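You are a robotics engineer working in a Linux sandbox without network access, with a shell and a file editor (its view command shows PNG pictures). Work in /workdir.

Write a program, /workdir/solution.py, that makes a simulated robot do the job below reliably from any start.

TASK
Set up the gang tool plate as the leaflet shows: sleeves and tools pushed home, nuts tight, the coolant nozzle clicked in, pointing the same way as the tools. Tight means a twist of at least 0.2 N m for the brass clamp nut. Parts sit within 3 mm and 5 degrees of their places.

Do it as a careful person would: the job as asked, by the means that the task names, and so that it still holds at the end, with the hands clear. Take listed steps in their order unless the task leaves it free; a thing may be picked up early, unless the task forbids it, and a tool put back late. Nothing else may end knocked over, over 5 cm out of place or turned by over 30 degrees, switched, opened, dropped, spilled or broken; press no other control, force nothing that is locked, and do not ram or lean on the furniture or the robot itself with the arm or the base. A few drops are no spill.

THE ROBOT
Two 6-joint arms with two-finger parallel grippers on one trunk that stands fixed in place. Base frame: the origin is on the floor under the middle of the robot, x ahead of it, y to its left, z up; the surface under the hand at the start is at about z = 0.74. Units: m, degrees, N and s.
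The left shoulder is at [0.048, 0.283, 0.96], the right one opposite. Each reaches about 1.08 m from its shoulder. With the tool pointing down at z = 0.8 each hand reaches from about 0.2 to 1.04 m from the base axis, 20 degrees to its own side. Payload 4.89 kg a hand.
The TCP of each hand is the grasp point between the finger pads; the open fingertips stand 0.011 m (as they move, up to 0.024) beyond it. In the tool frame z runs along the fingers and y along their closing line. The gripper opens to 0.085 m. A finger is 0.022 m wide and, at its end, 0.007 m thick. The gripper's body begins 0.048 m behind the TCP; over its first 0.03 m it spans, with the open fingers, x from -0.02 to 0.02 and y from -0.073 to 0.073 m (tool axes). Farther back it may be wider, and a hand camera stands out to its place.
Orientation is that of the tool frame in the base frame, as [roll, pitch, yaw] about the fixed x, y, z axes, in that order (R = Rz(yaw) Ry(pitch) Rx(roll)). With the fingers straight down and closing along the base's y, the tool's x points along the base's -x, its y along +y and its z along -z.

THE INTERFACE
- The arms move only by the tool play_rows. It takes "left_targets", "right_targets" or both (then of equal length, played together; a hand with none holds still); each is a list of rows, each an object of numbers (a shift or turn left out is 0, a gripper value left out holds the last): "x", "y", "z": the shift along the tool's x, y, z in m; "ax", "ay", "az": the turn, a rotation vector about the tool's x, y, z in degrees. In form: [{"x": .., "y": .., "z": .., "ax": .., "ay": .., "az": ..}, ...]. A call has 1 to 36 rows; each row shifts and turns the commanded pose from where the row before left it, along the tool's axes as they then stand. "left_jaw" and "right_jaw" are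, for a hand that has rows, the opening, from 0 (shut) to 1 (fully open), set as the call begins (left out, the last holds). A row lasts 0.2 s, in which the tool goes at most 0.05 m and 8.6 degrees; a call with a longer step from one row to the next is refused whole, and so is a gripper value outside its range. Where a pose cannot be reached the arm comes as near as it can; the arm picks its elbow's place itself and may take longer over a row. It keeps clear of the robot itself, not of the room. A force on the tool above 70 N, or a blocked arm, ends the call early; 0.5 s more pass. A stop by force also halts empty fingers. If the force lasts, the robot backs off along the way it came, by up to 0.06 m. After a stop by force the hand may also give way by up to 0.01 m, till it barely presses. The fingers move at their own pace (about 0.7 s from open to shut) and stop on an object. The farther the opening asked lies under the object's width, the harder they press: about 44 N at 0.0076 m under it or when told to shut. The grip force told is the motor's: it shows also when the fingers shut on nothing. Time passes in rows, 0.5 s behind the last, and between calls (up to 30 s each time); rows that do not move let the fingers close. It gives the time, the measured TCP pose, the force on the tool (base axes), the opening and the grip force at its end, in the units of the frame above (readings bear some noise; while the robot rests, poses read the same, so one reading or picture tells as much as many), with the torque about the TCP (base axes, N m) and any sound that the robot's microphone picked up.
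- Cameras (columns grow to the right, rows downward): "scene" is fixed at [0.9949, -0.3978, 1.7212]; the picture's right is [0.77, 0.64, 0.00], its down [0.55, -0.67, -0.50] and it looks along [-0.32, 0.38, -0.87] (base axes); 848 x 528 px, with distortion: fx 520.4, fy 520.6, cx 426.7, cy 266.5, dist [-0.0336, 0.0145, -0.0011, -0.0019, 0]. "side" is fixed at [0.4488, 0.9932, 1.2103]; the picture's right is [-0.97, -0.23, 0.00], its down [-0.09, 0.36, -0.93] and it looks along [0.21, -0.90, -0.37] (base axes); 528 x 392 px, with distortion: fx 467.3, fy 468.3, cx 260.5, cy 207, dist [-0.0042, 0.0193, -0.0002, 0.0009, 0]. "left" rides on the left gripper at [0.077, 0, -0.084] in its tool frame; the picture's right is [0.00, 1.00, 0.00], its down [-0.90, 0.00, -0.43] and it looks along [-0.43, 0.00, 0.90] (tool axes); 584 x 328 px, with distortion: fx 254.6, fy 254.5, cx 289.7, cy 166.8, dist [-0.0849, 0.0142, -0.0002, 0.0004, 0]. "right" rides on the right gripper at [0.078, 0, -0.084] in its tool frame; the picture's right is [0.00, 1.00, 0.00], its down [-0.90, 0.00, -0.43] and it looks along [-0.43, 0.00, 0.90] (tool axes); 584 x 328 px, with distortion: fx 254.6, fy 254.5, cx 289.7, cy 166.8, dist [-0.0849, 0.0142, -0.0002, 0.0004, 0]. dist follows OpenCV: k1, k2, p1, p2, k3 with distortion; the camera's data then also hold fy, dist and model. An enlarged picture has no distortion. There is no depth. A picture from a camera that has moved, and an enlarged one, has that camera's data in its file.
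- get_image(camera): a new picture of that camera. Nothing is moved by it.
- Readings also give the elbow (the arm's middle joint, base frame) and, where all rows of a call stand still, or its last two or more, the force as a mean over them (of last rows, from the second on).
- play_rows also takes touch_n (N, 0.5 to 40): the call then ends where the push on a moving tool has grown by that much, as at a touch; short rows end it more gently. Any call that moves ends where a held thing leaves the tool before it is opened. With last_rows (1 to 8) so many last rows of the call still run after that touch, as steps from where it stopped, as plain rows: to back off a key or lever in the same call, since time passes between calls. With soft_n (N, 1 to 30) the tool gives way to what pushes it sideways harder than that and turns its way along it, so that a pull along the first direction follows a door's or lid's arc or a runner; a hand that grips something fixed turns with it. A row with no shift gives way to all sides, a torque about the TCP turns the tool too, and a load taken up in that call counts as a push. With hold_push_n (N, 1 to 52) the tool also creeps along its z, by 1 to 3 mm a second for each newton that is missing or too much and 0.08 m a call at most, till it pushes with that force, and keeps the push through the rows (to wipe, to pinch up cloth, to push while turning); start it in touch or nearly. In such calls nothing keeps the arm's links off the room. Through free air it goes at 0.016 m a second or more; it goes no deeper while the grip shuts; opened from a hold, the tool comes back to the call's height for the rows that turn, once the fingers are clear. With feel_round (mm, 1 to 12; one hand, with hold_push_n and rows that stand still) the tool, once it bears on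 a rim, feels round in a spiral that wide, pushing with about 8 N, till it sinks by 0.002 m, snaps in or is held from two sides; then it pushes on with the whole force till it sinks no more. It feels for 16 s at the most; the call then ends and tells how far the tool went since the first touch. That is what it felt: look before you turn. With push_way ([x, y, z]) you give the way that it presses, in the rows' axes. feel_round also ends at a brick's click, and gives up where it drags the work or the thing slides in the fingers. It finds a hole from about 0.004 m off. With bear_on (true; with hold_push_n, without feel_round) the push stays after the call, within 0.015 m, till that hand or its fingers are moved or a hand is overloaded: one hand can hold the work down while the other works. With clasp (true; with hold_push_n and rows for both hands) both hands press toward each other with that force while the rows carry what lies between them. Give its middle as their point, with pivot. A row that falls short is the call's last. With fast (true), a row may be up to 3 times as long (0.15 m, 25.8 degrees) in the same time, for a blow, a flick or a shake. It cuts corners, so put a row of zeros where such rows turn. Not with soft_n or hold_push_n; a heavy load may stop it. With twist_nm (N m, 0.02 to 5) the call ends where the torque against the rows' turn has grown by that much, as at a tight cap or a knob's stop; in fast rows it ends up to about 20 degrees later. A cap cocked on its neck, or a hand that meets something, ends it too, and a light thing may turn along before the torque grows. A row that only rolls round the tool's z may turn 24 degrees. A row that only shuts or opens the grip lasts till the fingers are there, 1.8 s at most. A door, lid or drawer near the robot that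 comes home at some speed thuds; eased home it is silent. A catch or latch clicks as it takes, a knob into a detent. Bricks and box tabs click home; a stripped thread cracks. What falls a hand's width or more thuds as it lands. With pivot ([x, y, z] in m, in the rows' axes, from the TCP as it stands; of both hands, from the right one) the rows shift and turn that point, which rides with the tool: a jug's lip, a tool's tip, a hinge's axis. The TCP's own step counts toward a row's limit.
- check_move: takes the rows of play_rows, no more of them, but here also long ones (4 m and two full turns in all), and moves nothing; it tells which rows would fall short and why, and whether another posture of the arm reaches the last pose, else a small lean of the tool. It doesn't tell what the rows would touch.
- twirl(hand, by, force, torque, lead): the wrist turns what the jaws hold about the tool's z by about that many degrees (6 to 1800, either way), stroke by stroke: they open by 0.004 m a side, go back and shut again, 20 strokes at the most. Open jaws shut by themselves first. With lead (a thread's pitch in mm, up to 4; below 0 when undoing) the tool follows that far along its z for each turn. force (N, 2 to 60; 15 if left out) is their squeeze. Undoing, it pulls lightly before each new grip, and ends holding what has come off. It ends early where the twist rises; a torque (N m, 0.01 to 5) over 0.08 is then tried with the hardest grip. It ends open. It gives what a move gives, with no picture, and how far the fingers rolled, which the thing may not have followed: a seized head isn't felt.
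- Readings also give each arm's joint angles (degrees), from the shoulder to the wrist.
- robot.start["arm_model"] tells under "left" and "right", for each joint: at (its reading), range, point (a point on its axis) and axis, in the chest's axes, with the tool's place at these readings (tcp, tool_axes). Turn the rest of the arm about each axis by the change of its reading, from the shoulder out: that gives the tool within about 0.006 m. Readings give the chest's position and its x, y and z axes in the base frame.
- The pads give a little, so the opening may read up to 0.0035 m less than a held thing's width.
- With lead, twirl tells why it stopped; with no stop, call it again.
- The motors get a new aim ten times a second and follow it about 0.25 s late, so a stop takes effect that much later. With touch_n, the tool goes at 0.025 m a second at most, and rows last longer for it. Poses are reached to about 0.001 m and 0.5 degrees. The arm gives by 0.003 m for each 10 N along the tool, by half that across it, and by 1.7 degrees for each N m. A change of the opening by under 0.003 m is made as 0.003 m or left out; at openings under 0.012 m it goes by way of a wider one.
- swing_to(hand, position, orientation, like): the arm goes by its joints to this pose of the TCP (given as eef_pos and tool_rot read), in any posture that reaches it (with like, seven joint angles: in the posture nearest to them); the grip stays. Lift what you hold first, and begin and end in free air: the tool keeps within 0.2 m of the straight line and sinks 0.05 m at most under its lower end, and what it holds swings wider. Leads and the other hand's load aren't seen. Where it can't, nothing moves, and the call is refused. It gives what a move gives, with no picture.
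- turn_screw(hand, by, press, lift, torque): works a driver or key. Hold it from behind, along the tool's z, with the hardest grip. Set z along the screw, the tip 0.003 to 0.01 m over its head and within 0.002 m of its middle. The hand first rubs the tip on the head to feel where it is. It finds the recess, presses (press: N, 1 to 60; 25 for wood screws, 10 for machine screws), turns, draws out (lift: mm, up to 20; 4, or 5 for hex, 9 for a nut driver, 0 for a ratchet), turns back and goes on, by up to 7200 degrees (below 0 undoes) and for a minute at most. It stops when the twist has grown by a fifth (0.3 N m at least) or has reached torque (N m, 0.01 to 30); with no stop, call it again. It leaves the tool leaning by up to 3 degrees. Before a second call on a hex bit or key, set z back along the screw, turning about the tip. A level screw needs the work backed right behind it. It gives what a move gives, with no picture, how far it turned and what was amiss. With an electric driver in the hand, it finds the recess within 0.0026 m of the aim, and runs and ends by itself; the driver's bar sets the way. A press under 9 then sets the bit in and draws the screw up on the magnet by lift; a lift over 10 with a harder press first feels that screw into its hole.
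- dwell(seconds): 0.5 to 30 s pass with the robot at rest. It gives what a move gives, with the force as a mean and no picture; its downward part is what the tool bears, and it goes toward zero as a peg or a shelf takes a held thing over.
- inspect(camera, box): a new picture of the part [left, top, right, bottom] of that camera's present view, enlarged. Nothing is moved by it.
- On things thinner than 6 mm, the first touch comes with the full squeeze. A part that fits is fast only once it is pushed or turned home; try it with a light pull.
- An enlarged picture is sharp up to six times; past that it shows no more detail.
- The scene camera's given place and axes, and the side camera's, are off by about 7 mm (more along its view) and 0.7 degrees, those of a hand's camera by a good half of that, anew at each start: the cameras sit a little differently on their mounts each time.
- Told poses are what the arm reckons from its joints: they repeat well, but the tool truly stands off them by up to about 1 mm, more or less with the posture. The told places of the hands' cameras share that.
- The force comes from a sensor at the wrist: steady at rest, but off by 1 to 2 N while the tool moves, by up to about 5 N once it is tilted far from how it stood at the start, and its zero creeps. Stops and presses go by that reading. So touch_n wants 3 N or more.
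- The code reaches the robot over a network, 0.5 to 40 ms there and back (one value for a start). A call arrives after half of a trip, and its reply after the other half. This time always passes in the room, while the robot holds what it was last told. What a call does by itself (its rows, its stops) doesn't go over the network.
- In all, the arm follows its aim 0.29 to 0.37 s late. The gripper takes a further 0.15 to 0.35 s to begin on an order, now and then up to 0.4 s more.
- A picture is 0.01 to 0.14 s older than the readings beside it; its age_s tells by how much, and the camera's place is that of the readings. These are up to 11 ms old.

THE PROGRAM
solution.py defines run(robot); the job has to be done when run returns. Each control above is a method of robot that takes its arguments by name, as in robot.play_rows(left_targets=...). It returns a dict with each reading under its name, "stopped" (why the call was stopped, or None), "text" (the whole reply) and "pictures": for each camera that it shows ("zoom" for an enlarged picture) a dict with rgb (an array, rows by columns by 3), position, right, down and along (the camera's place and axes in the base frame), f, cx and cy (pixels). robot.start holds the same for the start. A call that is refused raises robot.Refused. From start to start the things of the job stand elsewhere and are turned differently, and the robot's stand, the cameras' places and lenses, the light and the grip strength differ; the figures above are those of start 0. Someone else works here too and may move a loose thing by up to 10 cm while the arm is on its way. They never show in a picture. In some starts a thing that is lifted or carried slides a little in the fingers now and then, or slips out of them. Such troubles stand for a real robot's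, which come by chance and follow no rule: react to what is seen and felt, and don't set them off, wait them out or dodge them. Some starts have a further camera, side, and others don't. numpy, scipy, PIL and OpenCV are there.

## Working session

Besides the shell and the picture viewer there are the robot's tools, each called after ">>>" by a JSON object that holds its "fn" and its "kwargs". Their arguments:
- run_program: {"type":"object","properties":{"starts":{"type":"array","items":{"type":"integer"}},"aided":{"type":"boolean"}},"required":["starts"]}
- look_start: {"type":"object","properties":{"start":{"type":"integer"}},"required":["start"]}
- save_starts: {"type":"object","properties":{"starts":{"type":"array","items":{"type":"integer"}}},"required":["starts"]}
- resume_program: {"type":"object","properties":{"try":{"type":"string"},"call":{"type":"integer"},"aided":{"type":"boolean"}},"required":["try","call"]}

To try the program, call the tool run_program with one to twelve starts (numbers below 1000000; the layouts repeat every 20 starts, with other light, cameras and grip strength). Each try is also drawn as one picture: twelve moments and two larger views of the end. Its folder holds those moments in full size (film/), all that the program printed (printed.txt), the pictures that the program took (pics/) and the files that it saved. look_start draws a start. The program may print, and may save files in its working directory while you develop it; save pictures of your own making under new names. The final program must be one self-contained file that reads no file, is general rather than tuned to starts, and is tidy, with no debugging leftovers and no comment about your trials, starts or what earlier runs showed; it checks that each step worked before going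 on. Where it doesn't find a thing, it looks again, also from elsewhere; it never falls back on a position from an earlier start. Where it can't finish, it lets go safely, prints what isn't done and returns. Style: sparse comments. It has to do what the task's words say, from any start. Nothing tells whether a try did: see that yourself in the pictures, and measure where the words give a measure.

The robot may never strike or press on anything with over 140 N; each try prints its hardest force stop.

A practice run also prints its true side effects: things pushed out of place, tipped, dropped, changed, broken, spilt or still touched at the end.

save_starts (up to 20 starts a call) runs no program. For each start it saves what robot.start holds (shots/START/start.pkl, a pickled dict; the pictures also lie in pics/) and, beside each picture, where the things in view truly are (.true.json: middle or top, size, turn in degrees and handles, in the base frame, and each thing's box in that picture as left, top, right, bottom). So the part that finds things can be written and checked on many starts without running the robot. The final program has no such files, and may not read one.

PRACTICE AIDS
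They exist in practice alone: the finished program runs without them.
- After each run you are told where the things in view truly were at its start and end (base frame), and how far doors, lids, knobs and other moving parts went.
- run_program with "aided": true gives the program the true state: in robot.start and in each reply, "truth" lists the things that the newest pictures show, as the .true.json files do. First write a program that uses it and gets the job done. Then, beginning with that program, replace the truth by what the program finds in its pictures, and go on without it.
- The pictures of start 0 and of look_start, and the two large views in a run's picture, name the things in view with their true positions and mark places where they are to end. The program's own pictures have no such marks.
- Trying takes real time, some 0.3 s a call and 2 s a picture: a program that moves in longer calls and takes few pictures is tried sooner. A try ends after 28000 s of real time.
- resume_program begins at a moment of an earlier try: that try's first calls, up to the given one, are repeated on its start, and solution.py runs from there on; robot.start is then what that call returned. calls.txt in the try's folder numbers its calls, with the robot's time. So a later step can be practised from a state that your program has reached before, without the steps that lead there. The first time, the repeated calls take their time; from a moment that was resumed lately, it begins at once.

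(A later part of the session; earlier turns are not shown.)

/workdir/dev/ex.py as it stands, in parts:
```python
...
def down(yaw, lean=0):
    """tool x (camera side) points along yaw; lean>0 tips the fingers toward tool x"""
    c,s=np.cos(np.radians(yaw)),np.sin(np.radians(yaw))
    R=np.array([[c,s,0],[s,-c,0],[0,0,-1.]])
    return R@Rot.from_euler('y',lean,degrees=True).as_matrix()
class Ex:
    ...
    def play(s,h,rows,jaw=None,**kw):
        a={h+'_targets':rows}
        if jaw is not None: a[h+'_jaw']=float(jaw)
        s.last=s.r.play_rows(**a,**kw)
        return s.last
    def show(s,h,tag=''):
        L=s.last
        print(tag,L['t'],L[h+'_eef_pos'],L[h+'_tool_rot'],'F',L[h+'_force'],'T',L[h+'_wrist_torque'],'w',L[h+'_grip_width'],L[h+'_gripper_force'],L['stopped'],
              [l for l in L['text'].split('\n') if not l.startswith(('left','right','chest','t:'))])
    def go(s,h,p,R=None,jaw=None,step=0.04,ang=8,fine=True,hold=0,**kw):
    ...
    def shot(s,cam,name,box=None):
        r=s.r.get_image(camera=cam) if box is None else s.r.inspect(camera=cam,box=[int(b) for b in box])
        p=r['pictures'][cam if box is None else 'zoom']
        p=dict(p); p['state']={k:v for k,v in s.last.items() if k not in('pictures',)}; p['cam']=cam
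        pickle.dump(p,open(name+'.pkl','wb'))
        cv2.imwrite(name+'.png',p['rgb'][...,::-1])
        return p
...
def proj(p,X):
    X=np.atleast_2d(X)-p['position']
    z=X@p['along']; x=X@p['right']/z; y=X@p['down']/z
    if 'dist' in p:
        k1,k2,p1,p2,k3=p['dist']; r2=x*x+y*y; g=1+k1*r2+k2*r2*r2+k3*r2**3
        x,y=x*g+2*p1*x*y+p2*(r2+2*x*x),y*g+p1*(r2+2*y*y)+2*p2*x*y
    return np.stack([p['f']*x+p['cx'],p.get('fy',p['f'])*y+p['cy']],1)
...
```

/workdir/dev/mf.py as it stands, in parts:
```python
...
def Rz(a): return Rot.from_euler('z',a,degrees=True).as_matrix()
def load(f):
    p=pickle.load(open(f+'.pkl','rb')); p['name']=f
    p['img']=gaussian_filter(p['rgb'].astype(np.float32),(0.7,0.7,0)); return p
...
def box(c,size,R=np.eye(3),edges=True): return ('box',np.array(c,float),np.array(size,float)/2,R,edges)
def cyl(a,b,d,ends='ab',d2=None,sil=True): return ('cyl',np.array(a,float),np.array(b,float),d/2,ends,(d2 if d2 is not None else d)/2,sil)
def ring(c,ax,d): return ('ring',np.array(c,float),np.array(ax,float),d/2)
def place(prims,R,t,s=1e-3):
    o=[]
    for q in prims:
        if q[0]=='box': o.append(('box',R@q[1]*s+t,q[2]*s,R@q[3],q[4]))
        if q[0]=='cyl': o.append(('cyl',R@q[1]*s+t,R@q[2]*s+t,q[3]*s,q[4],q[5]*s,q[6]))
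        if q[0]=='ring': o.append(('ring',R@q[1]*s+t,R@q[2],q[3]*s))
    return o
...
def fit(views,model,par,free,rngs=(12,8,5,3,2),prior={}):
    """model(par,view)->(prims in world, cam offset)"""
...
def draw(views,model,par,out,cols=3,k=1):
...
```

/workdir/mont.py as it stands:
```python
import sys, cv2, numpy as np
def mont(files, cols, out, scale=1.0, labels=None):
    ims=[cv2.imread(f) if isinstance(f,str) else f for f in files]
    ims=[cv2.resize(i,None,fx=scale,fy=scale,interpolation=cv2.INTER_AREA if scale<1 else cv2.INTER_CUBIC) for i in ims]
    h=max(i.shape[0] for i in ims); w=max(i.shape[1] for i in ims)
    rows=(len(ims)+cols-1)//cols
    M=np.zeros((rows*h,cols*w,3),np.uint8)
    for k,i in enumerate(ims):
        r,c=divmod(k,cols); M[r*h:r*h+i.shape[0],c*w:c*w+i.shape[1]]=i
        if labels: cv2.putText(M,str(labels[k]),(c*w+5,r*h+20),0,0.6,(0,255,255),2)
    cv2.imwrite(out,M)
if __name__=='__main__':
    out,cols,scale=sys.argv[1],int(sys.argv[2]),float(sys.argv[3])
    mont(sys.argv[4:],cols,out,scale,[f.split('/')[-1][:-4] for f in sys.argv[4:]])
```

View /workdir/v/a.png

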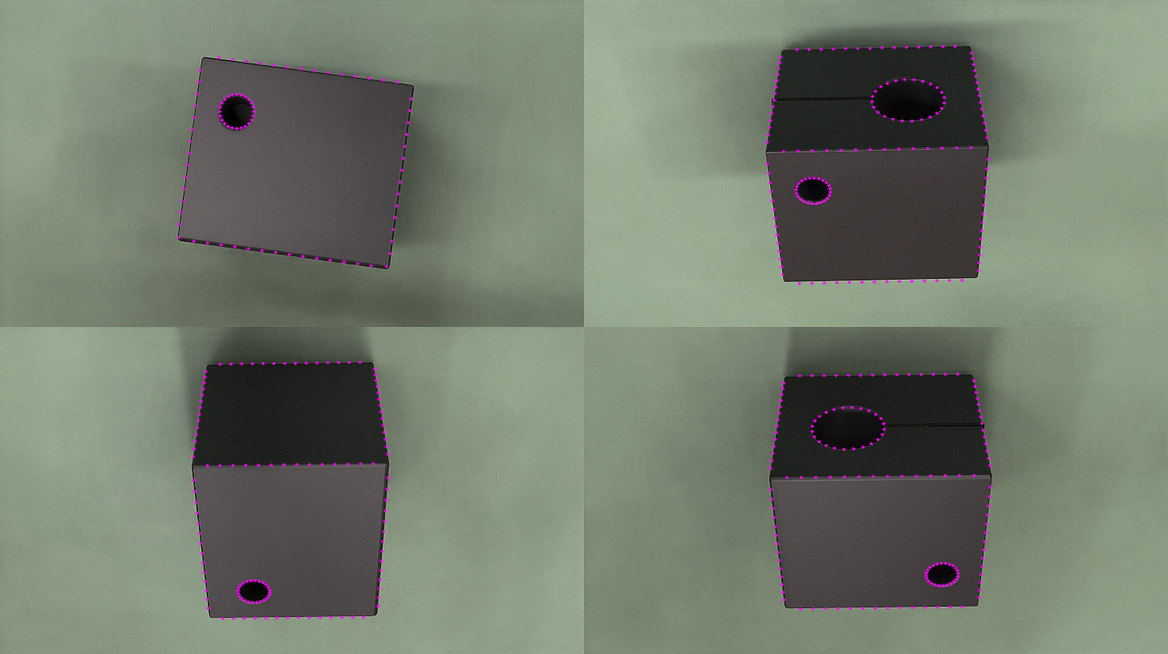

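```bash
cd /workdir; cat > dev/m2.py <<'E'
from mf import *
D='/workdir/runs/003_start14/'
V=[load(D+n) for n in ['plate_top_z','plate_a_z','plate_a1','plate_a2','plate_a_w','plate_top_w']]
def plate(d):
    o=[box([0,0,d['th']/2],[d['L'],d['W'],d['th']]),ring([d['nx'],d['ny'],d['th']],[0,0,1],d['nd'])]
    for i in range(4):
        x=d['s0']+i*d['pitch']
        o+=[cyl([x,d['sy'],d['th']],[x,d['sy'],68.5],d['sd'],''),ring([x,d['sy'],70],[0,0,1],d['td']),cyl([x+d['px'],d['py'],d['th']],[x+d['px'],d['py'],d['ph']],d['pd'],'')]
    return o
def model(d,p):
    return place(plate(d),Rz(d['a']),np.array([d['x'],d['y'],740])*1e-3),[d['c%d'%i] for i in range(6)]
par=dict(x=589,y=-136,a=-4,th=14,L=310,W=70,nx=135,ny=8,nd=8,s0=-106,pitch=68,sy=-13,sd=6,td=4,px=0,py=8,ph=23,pd=6,**{'c%d'%i:0 for i in range(6)})
pr={'x':(589,.5),'y':(-136,.5),'c3':(0,1),'c4':(0,1),'c5':(0,1)}
par=fit(V,model,par,['c0','c1','c2','c3','c4','c5','a','x','y','s0','pitch','sy'],rngs=(15,10,8,5),prior=pr)
par=fit(V,model,par,[k for k in par if k not in('ph','L')],prior=pr,rngs=(6,4,3,2,2))
draw(V[:4],model,par,'/workdir/v/a.png',2,k=1.5)
cc={k:v for k,v in par.items() if k[0]=='c'}
V=[load(D+n) for n in ['sl_top_z','sl_a_z','sl_b_z','tool_top_z','tool_a_z','tool_b_z']]
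X=[1,0,0]
def sleeve(d): return [cyl([0,0,0],[-d['fl'],0,0],d['fd']),cyl([0,0,0],[d['bl'],0,0],d['bd'],'b'),ring([-d['fl'],0,0],X,d['id'])]
def tool(d,i): return [cyl([0,0,0],[-d['cl'],0,0],d['cd']),cyl([0,0,0],[d['kl'],0,0],d['kd'],'b')]
def model(d,p):
    R=Rz(d['a']); t=np.array([d['x'],d['y'],0])*1e-3; o=[]
    for i in range(4):
        o+=place(sleeve(d),R,t+R@np.array([0,(i-1.5)*d['pitch'],d['z']])*1e-3)
        o+=place(tool(d,i),R,t+R@np.array([d['tx'],(i-1.5)*d['pitch'],d['z2']])*1e-3)
    o+=place([box([d['rx'],0,744],[d['rl'],d['rw'],d['rt']])],R,t)
    return o,[d['c%d'%i] for i in range(6)]
par=dict(x=696.6,y=-358.7,a=-10,z=770,z2=770,pitch=56,tx=-110,fl=14,fd=24,bl=32,bd=16,id=10,cl=14,cd=20,kl=30,kd=10,rx=-66,rl=222,rw=230,rt=8,**cc)
par=fit(V,model,par,['x','y','a','tx','rx','rl','rw'],rngs=(25,15,8))
par=fit(V,model,par,[k for k in par if k[:2] not in('c0','c1','c2','c3','c4','c5')],rngs=(8,5,3,2))
draw(V,model,par,'/workdir/v/b.png',2,k=1.5)
E
cd dev; time python3 m2.py
```

```text
['plate_top_z 408 0.64', 'plate_a_z 412 0.39', 'plate_a1 196 0.54', 'plate_a2 195 0.47', 'plate_a_w 412 0.43', 'plate_top_w 408 0.75']
{'c0': 0.72, 'c1': 0.16, 'c2': -0.02, 'c3': -0.06, 'c4': 0.62, 'c5': -0.34, 'a': -3.97, 'x': 589.15, 'y': -133.9, 's0': -101.95, 'pitch': 65.33, 'sy': -11.3}
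['plate_top_z 408 0.37', 'plate_a_z 411 0.19', 'plate_a1 197 0.15', 'plate_a2 199 0.21', 'plate_a_w 408 0.31', 'plate_top_w 408 0.34']
{'x': 588.94, 'y': -135.91, 'a': -4.37, 'th': 15.36, 'W': 69.69, 'nx': 135.06, 'ny': 11.96, 'nd': 8.31, 's0': -103.19, 'pitch': 66.04, 'sy': -9.04, 'sd': 5.55, 'td': 3.86, 'px': 0.06, 'py': 10.8, 'pd': 5.75, 'c0': 2.42, 'c1': 0.64, 'c2': -2.15, 'c3': 0.07, 'c4': 0.29, 'c5': -0.09}
['sl_top_z 433 1.18', 'sl_a_z 507 1.02', 'sl_b_z 199 2.53', 'tool_top_z 412 0.63', 'tool_a_z 647 0.79', 'tool_b_z 288 1.30']
{'x': 697.2, 'y': -358.77, 'a': -9.8, 'tx': -112.0, 'rx': -67.49, 'rl': 222.32, 'rw': 230.95}
['sl_top_z 422 0.53', 'sl_a_z 503 0.23', 'sl_b_z 157 0.56', 'tool_top_z 383 0.45', 'tool_a_z 614 0.28', 'tool_b_z 232 0.55']
{'x': 695.08, 'y': -358.46, 'a': -9.77, 'z': 770.49, 'z2': 770.37, 'pitch': 55.95, 'tx': -109.82, 'fl': 11.16, 'fd': 23.98, 'bl': 33.25, 'bd': 15.79, 'id': 9.84, 'cl': 14.46, 'cd': 19.84, 'kl': 30.77, 'kd': 9.9, 'rx': -65.39, 'rl': 222.76, 'rw': 229.45, 'rt': 12.34}
real	0m27.445s
user	0m38.958s
sys	0m0.128s
```

View /workdir/v/a.png

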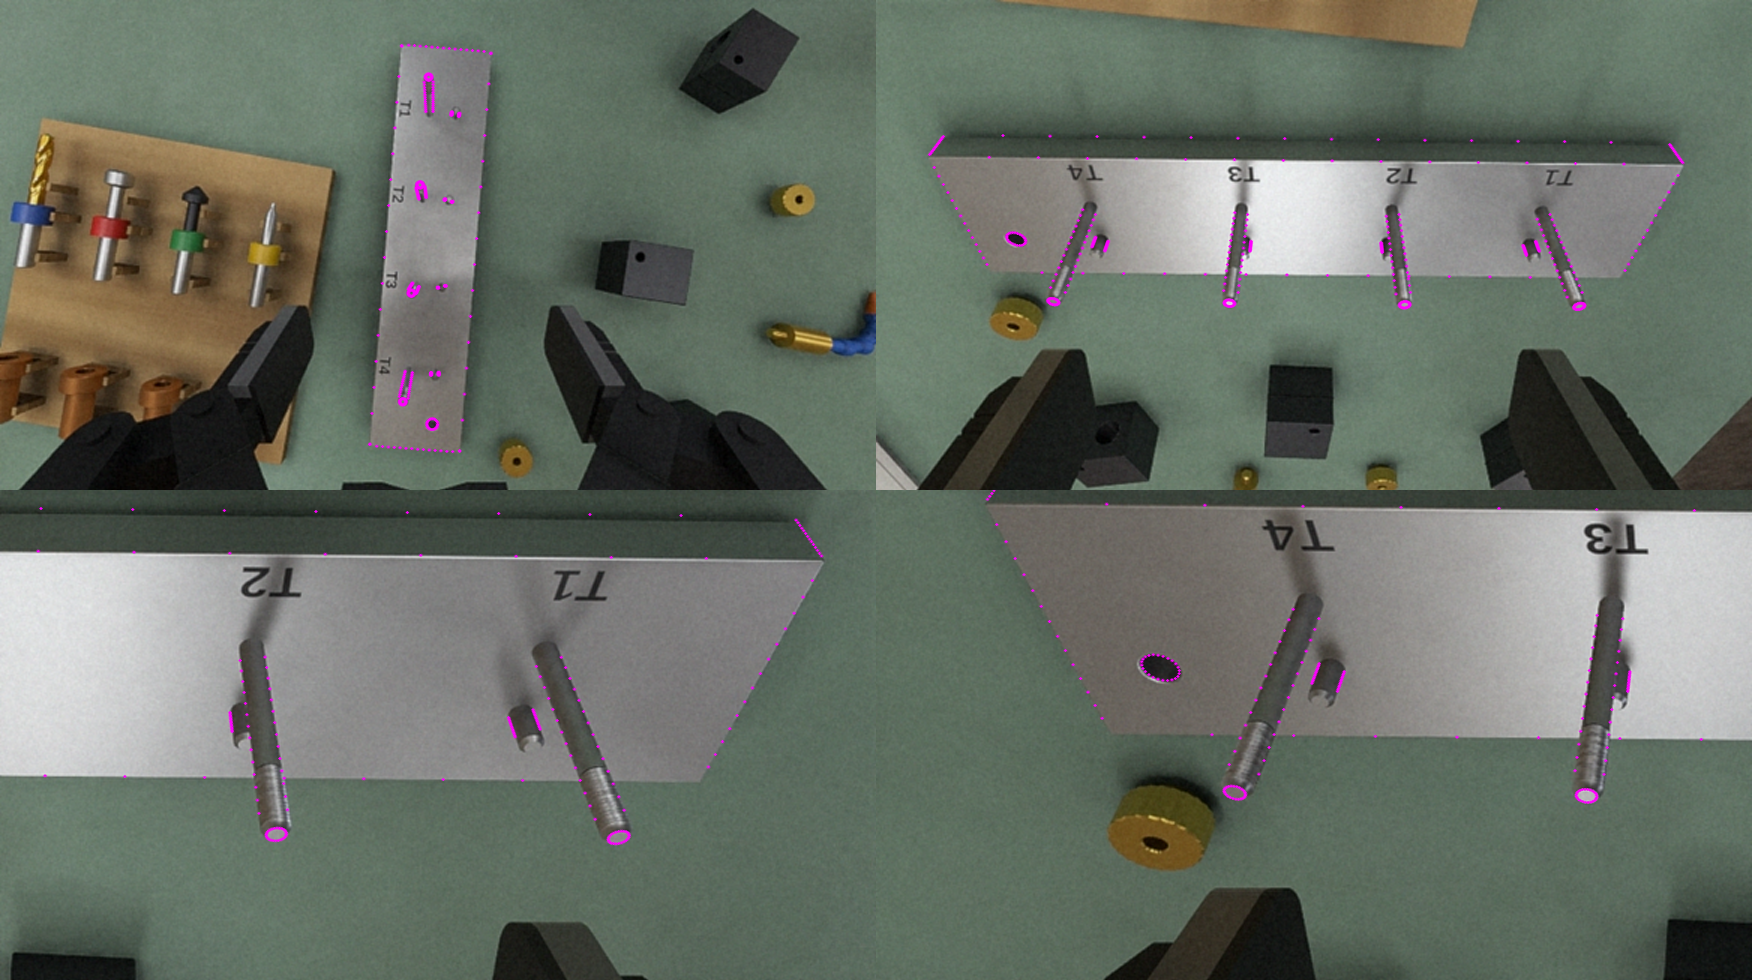

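View /workdir/v/b.png

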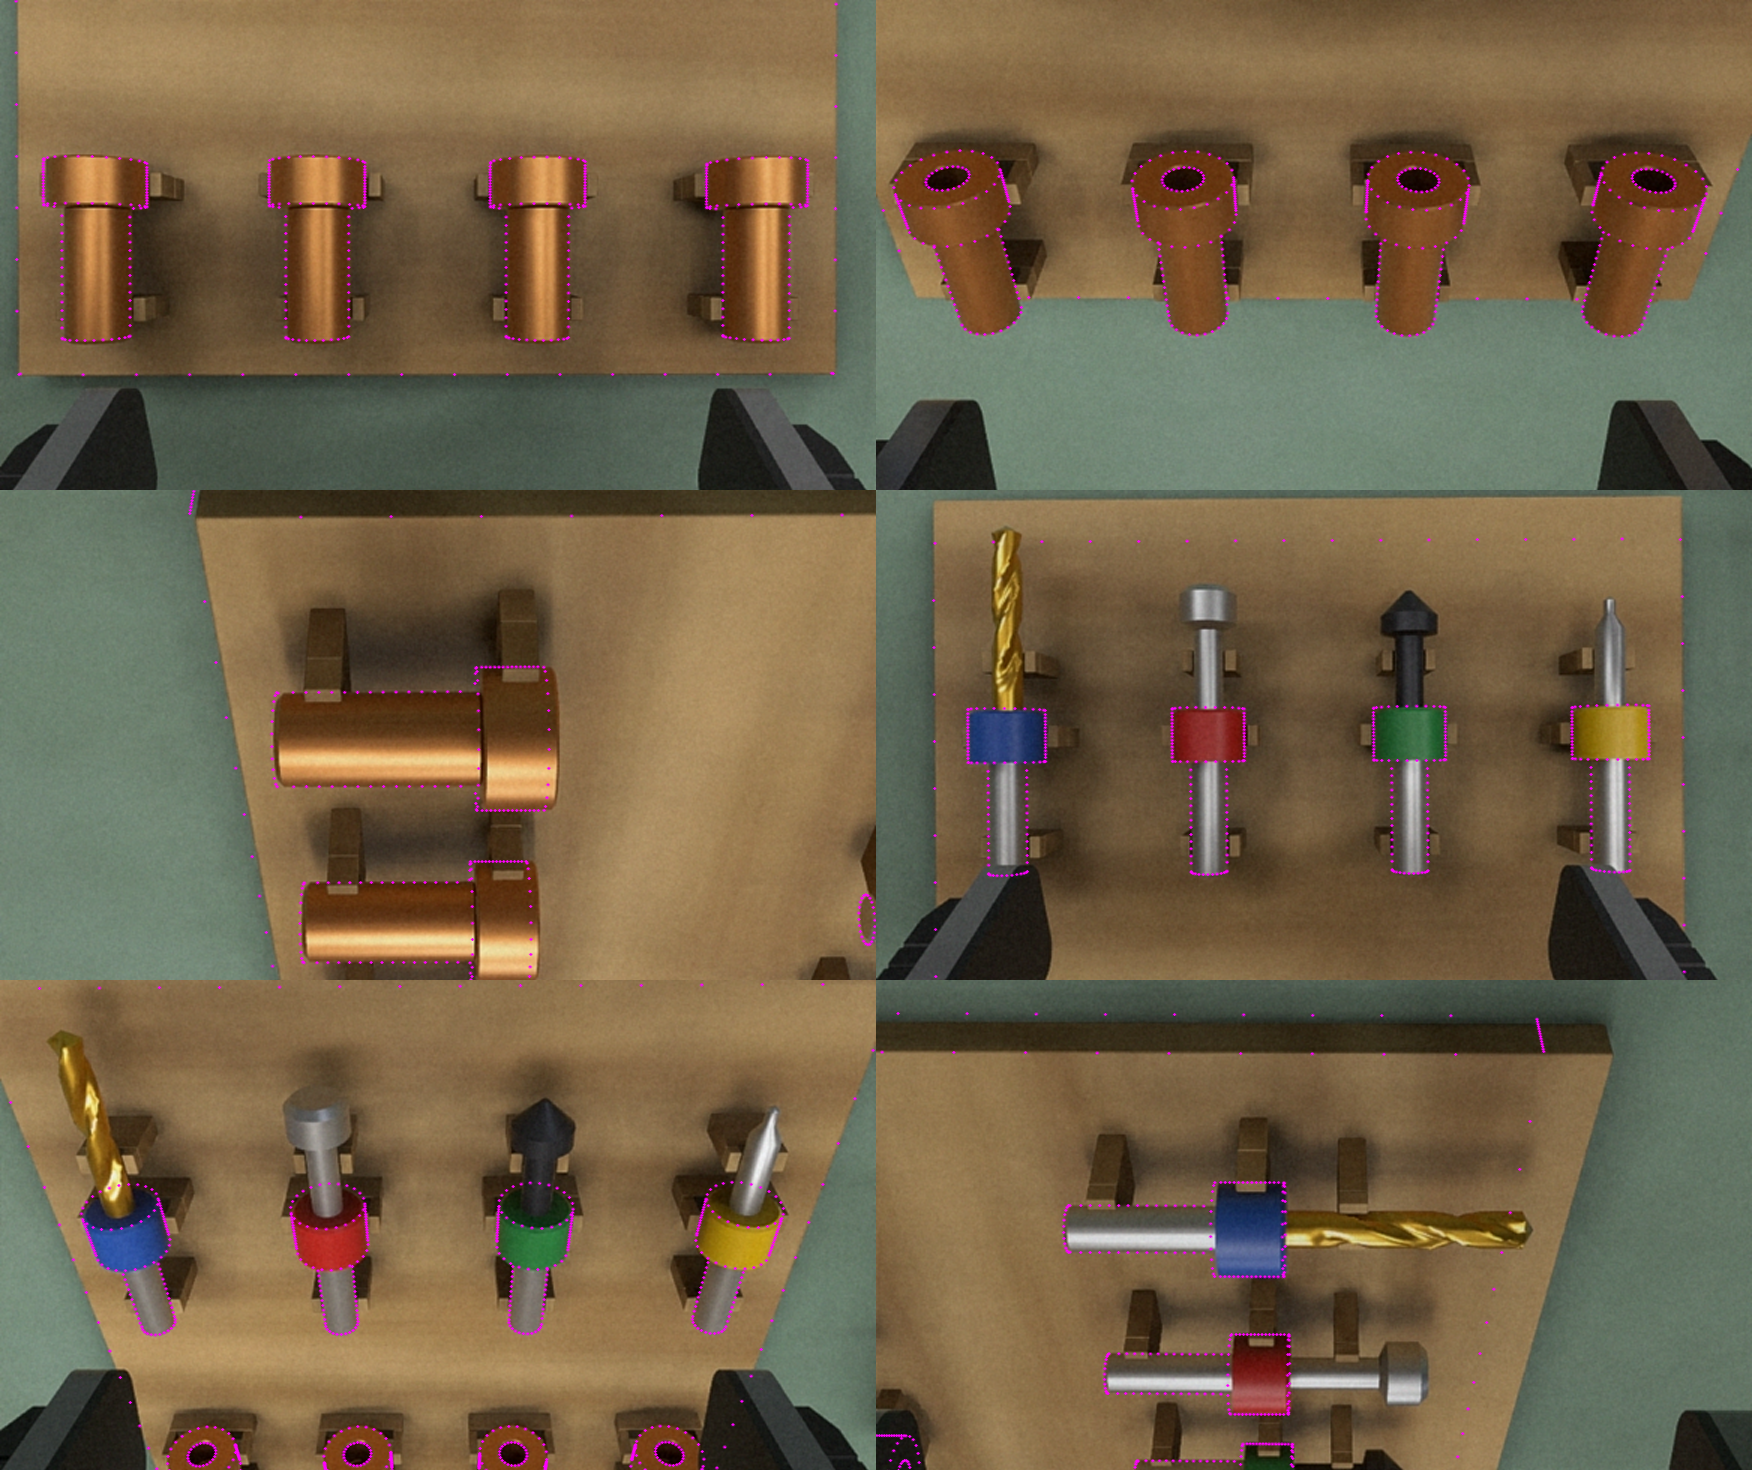

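```bash
cd /workdir; cat > dev/maps.py <<'E'
import sys; sys.path.insert(0,'/workdir'); from mont import mont
from ex import *
import json
ims=[]
S=0.0028
xs=np.arange(1.25,0.3,-S); ys=np.arange(0.78,-0.72,-S)
X,Y=np.meshgrid(xs,ys,indexing='ij'); P=np.stack([X,Y,X*0+0.745],-1).reshape(-1,3)
def px(x,y): return (int((0.78-y)/S),int((1.25-x)/S))
for i in range(20):
    s=pickle.load(open(f'/workdir/shots/{i}/start.pkl','rb')); p=s['pictures']['scene']
    uv=proj(p,P).reshape(*X.shape,2).astype(np.float32)
    im=cv2.remap(p['rgb'][...,::-1].copy(),uv[...,0],uv[...,1],cv2.INTER_LINEAR)
    for sg in(1,-1): cv2.circle(im,px(0.06,0.42*sg),int(0.915/S),(0,255,255),1)
    for x in(0.5,0.75,1.0): cv2.line(im,px(x,0.78),px(x,0.72),(255,255,255),1)
    for c in ['scene','left','right']:
      for t in json.load(open(f'/workdir/shots/{i}/pics/000_{c}.true.json'))['things']:
        if 'plate' in t['name']:
            a=np.radians(t['yaw']); ex=np.array([np.cos(a),np.sin(a)]); ey=np.array([-ex[1],ex[0]]); c=np.array(t['centre'][:2])
            for k in range(4):
                b=c+ex*(-0.124+0.066*k); cv2.line(im,px(*(b-ey*0.02)),px(*(b-ey*0.135)),(255,0,255),1)
    ims.append(im)
mont(ims[:12],3,'/workdir/v/a.png',1,list(range(12))); mont(ims[12:],3,'/workdir/v/b.png',1,list(range(12,20)))
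E
cd dev; python3 maps.py
```

```text
(no output)
```

View /workdir/v/a.png

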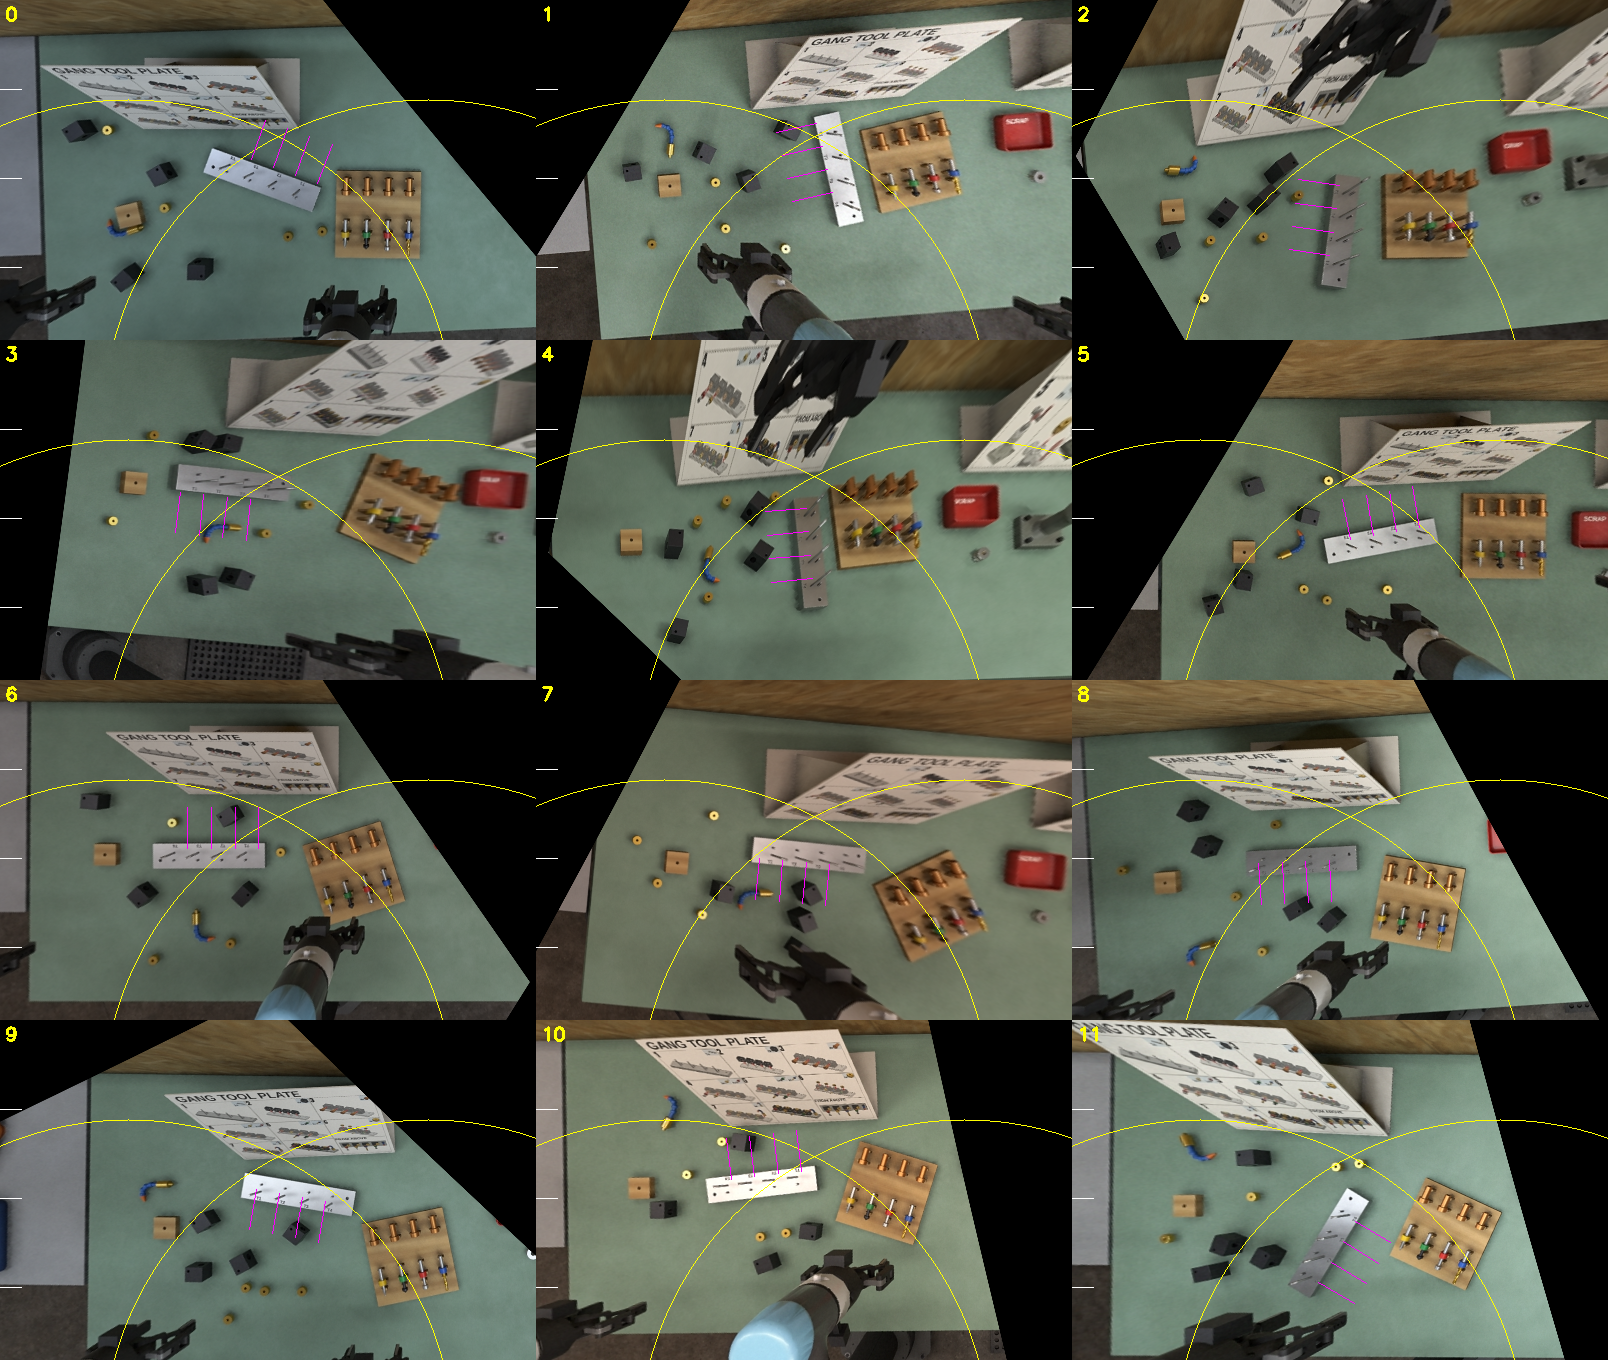

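View /workdir/v/b.png

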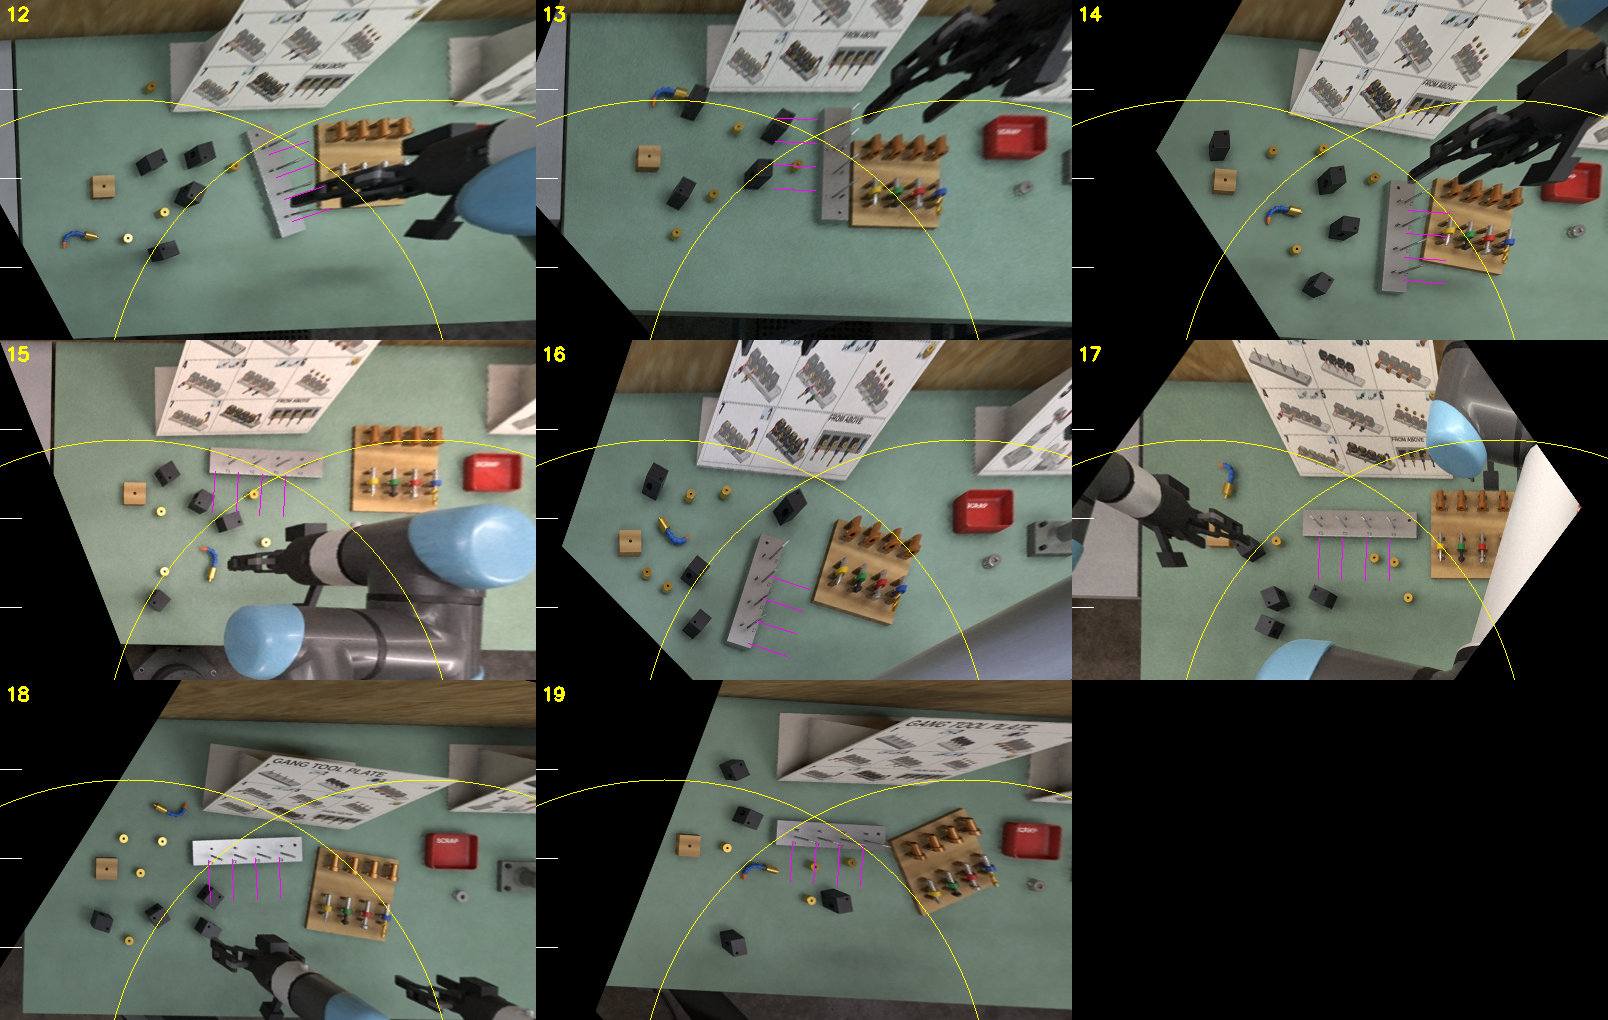

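```bash
cd /workdir; cat > solution.py <<'E'
import sys; sys.path.insert(0,'/workdir/dev')
from ex import *
def run(robot):
    e=Ex(robot); h='left'
    e.go(h,[0.6,0.1,0.9],down(180),fine=False); e.show(h,'go')
    for i in range(3): e.play(h,[{}]); e.show(h,'still')
    for i in range(5): e.play(h,[{'x':0.0002}]); e.show(h,'x+.2')
    for i in range(5): e.play(h,[{'x':-0.0002}]); e.show(h,'x-.2')
    for i in range(4): e.play(h,[{'ax':0.2}]); e.show(h,'ax+.2')
    for i in range(4): e.play(h,[{'ax':-0.2}]); e.show(h,'ax-.2')
    for i in range(3): e.play(h,[{'y':0.001}]); e.show(h,'y+1')
    for i in range(3): e.play(h,[{'y':-0.001}]); e.show(h,'y-1')
    for i in range(2): e.play(h,[{'y':0.04}]*3); e.show(h,'y+120')
    for i in range(2): e.play(h,[{'y':-0.04}]*3); e.show(h,'y-120')
    e.play(h,[{}]*3); e.show(h,'still')
    for j in [0.8,0.6,0.47,0.28,0.1,0,1]:
        e.play(h,[{}],jaw=j); e.show(h,'jaw%.2f'%j); e.shot(h,'jaw%02d'%(j*85),[110,120,480,328])
    e.go(h,[0.5,0.35,1.0],down(180),fine=False)
    h='right'
    c=np.array([0.585,-0.1357,0])
    e.go(h,c+[0,0,0.86],down(175.7)); e.show(h,'above')
    e.go(h,c+[0,0,0.759],down(175.7),touch_n=8); e.show(h,'down')
    e.play(h,[{}],jaw=0); e.show(h,'shut'); e.shot(h,'plategrip')
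    e.play(h,[{'z':-0.005}]*4+[{}]*3); e.show(h,'lift')
    e.go(h,[0.45,-0.13,0.79],down(130),step=0.02,ang=4,fine=False,hold=2); e.show(h,'carry')
    e.go(h,[0.45,-0.13,0.759],down(130),step=0.01,ang=4,fine=False,hold=2); e.show(h,'down')
    e.play(h,[{}],jaw=1); e.show(h,'open')
    e.go(h,[0.45,-0.13,0.9],down(130),fine=False)
E
```

```text
(no output)
```

>>> {"fn": "run_program", "kwargs": {"starts": [14]}}

```text
start 14: the program ran to its end; ended at 65 s after 59 calls; force stops 0; side effects: none; picture: runs/004_start14/film.png
truly, at the start (base frame, m): gang tool plate middle [0.589, -0.136, 0.775], turned -4.0 degrees; split tool holder middle [0.828, 0.372, 0.76], turned 4.0 degrees; bronze reducing sleeve middle [0.72, -0.277, 0.77], turned -100.0 degrees; red bar stop middle [0.574, -0.366, 0.77], turned -100.0 degrees; split tool holder middle [0.606, 0.024, 0.76], turned -99.0 degrees; bronze reducing sleeve middle [0.71, -0.333, 0.77], turned -100.0 degrees; yellow center drill middle [0.594, -0.256, 0.77], turned -100.0 degrees; split tool holder middle [0.448, 0.096, 0.76], turned -32.0 degrees; bronze reducing sleeve middle [0.701, -0.388, 0.77], turned -100.0 degrees; blue twist drill middle [0.555, -0.42, 0.77], turned -100.0 degrees; split tool holder middle [0.737, 0.059, 0.76], turned 9.0 degrees; bronze reducing sleeve middle [0.691, -0.443, 0.77], turned -100.0 degrees; green countersink middle [0.584, -0.311, 0.77], turned -100.0 degrees; brass clamp nut middle [0.753, -0.069, 0.748], turned 14.0 degrees; brass clamp nut middle [0.825, 0.217, 0.748], turned 36.0 degrees; brass clamp nut middle [0.832, 0.076, 0.748], turned 53.0 degrees
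truly, at the end (base frame, m): gang tool plate middle [0.452, -0.132, 0.78], turned -50.0 degrees; split tool holder middle [0.828, 0.372, 0.76], turned 4.0 degrees; bronze reducing sleeve middle [0.693, -0.28, 0.77], turned -92.0 degrees; red bar stop middle [0.56, -0.389, 0.77], turned -92.0 degrees; split tool holder middle [0.606, 0.024, 0.76], turned -99.0 degrees; bronze reducing sleeve middle [0.691, -0.336, 0.77], turned -92.0 degrees; yellow center drill middle [0.554, -0.274, 0.771], turned -84.0 degrees; split tool holder middle [0.448, 0.096, 0.76], turned -32.0 degrees; bronze reducing sleeve middle [0.689, -0.392, 0.77], turned -92.0 degrees; blue twist drill middle [0.549, -0.445, 0.77], turned -92.0 degrees; split tool holder middle [0.737, 0.059, 0.76], turned 9.0 degrees; bronze reducing sleeve middle [0.687, -0.448, 0.77], turned -92.0 degrees; green countersink middle [0.562, -0.333, 0.77], turned -92.0 degrees; brass clamp nut middle [0.753, -0.069, 0.748], turned 14.0 degrees; brass clamp nut middle [0.825, 0.217, 0.748], turned 36.0 degrees; brass clamp nut middle [0.832, 0.076, 0.748], turned 53.0 degrees
T [-0.09, -0.07, 0.0] w 0.0851 0.1 None []
y-1 24.2 [0.6, 0.1014, 0.9003] [180.0, -0.1, 179.9] F [0.1, 0.4, 0.0] T [-0.06, 0.0, 0.0] w 0.0851 0.0 None []
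y-1 25.0 [0.6007, 0.1005, 0.9003] [180.0, -0.1, 180.0] F [0.2, 0.2, -0.4] T [-0.03, 0.03, 0.01] w 0.0851 0.0 None []
y+120 26.3 [0.6003, 0.2207, 0.8996] [-179.8, 0.0, 180.0] F [0.0, 0.3, -0.1] T [-0.03, -0.02, 0.01] w 0.0851 0.0 None []
y+120 27.6 [0.6006, 0.3404, 0.8998] [-179.8, 0.0, 180.0] F [-0.5, 0.6, 0.2] T [-0.07, -0.08, 0.01] w 0.0851 0.1 None []
y-120 29.0 [0.6003, 0.2199, 0.9001] [179.9, -0.1, 179.9] F [-0.3, 0.5, 0.5] T [-0.08, -0.05, 0.01] w 0.0851 0.1 None []
y-120 30.3 [0.5998, 0.0999, 0.8999] [179.8, -0.1, 180.0] F [0.1, 0.6, 0.0] T [-0.1, 0.01, 0.01] w 0.0851 0.1 None []
still 31.6 [0.6, 0.1006, 0.9] [-180.0, 0.0, 179.9] F [-0.3, 0.6, 0.0] T [-0.09, -0.04, 0.01] w 0.0851 0.1 None []
jaw0.80 32.9 [0.6, 0.1006, 0.9] [-180.0, 0.0, 179.9] F [0.2, 0.7, -0.1] T [-0.1, 0.03, 0.01] w 0.0685 0.0 None []
jaw0.60 34.2 [0.6, 0.1006, 0.9] [-180.0, 0.0, 179.9] F [-0.1, 0.7, 0.0] T [-0.09, -0.01, 0.01] w 0.0512 0.1 None []
jaw0.47 35.5 [0.6, 0.1006, 0.9] [-180.0, 0.0, 179.9] F [-0.3, 0.7, 0.1] T [-0.1, -0.03, 0.01] w 0.0403 0.1 None []
jaw0.28 36.8 [0.6, 0.1006, 0.9] [-180.0, 0.0, 179.9] F [0.2, 0.6, 0.0] T [-0.1, 0.03, 0.01] w 0.023 0.0 None []
jaw0.10 38.1 [0.6, 0.1006, 0.9] [-180.0, 0.0, 179.9] F [0.1, 1.0, 0.0] T [-0.14, 0.01, 0.01] w 0.009 0.1 None []
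jaw0.00 39.4 [0.6, 0.1006, 0.9] [-180.0, 0.0, 179.9] F [-0.1, 0.7, -0.1] T [-0.1, -0.01, 0.02] w 0.0 37.7 None []
jaw1.00 41.3 [0.6, 0.1006, 0.9] [-180.0, 0.0, 179.9] F [0.0, 0.7, 0.0] T [-0.11, -0.01, 0.01] w 0.0851 0.0 None []
above 47.2 [0.5849, -0.1358, 0.859] [-179.8, 0.2, 175.8] F [0.2, -0.5, 0.8] T [0.06, 0.02, 0.02] w 0.0851 0.1 None []
down 51.9 [0.5852, -0.1357, 0.7593] [179.8, -0.2, 175.3] F [0.8, -0.1, 1.3] T [-0.01, 0.12, 0.03] w 0.0851 0.1 None []
shut 54.0 [0.5852, -0.1361, 0.7592] [179.9, -0.2, 175.3] F [4.3, 0.4, 0.4] T [-0.51, -0.43, 0.18] w 0.0701 47.1 None []
lift 56.1 [0.5852, -0.1358, 0.7793] [179.7, -0.4, 175.3] F [0.4, 0.1, -24.2] T [-0.02, 0.17, -0.01] w 0.0701 45.9 None []
carry 59.6 [0.4501, -0.1301, 0.7896] [179.7, 0.0, 130.4] F [0.1, 0.3, -24.1] T [0.06, 0.09, 0.01] w 0.0701 46.8 None []
down 61.5 [0.4501, -0.1299, 0.7644] [-179.8, 1.2, 130.0] F [-4.0, -0.8, -7.6] T [-0.52, -0.13, 0.06] w 0.0701 46.6 None []
open 63.6 [0.4503, -0.1298, 0.7646] [-179.8, 1.2, 130.1] F [0.3, 0.7, 0.2] T [-0.12, 0.06, 0.0] w 0.0851 0.0 None []
```

```bash
cd /workdir; cut -c1-75 runs/004_start14/printed.txt | head -30; P=runs/004_start14; python3 mont.py v/a.png 3 1 $P/jaw*.png $P/plategrip.png
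```

```text
go 1.3 [0.5997, 0.1001, 0.8997] [180.0, -0.2, 179.9] F [0.3, 0.5, 0.5] T [-
still 2.2 [0.5996, 0.1001, 0.9] [180.0, -0.1, 179.9] F [-0.4, 0.4, 0.4] T [
still 3.1 [0.5996, 0.1001, 0.9] [180.0, -0.1, 180.0] F [-0.3, 0.1, 0.5] T [
still 4.0 [0.5996, 0.1001, 0.9] [180.0, -0.1, 180.0] F [-0.1, 0.4, 0.3] T [
x+.2 4.8 [0.5996, 0.1001, 0.9] [180.0, -0.1, 180.0] F [-0.1, 0.5, 0.3] T [-
x+.2 5.7 [0.5996, 0.1001, 0.9] [180.0, -0.1, 180.0] F [-0.2, 0.6, 0.3] T [-
x+.2 6.6 [0.5996, 0.1001, 0.8999] [180.0, -0.1, 180.0] F [-0.1, 0.2, 0.4] T
x+.2 7.5 [0.5996, 0.1001, 0.8999] [180.0, -0.1, 180.0] F [-0.2, 0.2, 0.6] T
x+.2 8.3 [0.5996, 0.1001, 0.9] [180.0, -0.1, 180.0] F [0.0, 0.4, 0.4] T [-0
x-.2 9.2 [0.5996, 0.1001, 0.8999] [180.0, -0.1, 180.0] F [0.0, 0.4, 0.4] T 
x-.2 10.1 [0.5996, 0.1001, 0.9] [180.0, -0.1, 180.0] F [-0.1, 0.2, 0.4] T [
x-.2 11.0 [0.5996, 0.1001, 0.9] [180.0, -0.1, 180.0] F [-0.3, 0.2, 0.3] T [
x-.2 11.9 [0.5996, 0.1001, 0.9] [180.0, -0.1, 180.0] F [-0.3, 0.3, 0.5] T [
x-.2 12.7 [0.5996, 0.1001, 0.9] [180.0, -0.1, 180.0] F [-0.1, 0.4, 0.5] T [
ax+.2 13.6 [0.5996, 0.1001, 0.9] [180.0, -0.1, 180.0] F [-0.1, 0.4, 0.4] T 
ax+.2 14.5 [0.5996, 0.1002, 0.9] [-179.6, 0.2, -180.0] F [-0.4, 0.7, -0.1] 
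ax+.2 15.4 [0.5995, 0.1002, 0.9] [-179.6, 0.2, -180.0] F [-0.1, 0.7, 0.1] T
ax+.2 16.3 [0.5997, 0.1004, 0.9] [-179.3, -0.2, 179.9] F [0.2, 0.2, -0.3] T
ax-.2 17.1 [0.5996, 0.1003, 0.9] [-179.3, -0.2, -180.0] F [0.2, 0.1, -0.3] 
ax-.2 18.0 [0.5995, 0.1001, 0.9] [-179.6, 0.2, -180.0] F [0.2, 0.3, 0.1] T 
ax-.2 18.9 [0.5996, 0.1002, 0.9] [-179.6, 0.2, -180.0] F [0.2, 0.2, 0.2] T 
ax-.2 19.8 [0.5995, 0.1001, 0.9] [180.0, -0.1, 179.9] F [-0.1, 0.5, -0.5] T
y+1 20.6 [0.6001, 0.1017, 0.9003] [180.0, 0.0, 179.9] F [0.5, 0.3, -0.6] T 
y+1 21.5 [0.6001, 0.1016, 0.9003] [180.0, 0.0, 179.9] F [0.3, 0.4, -0.5] T 
y+1 22.4 [0.6004, 0.103, 0.9002] [180.0, 0.0, 180.0] F [-0.2, 0.7, 0.0] T [
y-1 23.3 [0.6003, 0.1029, 0.9001] [180.0, 0.0, 179.9] F [-0.4, 0.6, 0.3] T 
y-1 24.2 [0.6, 0.1014, 0.9003] [180.0, -0.1, 179.9] F [0.1, 0.4, 0.0] T [-0
y-1 25.0 [0.6007, 0.1005, 0.9003] [180.0, -0.1, 180.0] F [0.2, 0.2, -0.4] T
y+120 26.3 [0.6003, 0.2207, 0.8996] [-179.8, 0.0, 180.0] F [0.0, 0.3, -0.1]
y+120 27.6 [0.6006, 0.3404, 0.8998] [-179.8, 0.0, 180.0] F [-0.5, 0.6, 0.2]
```

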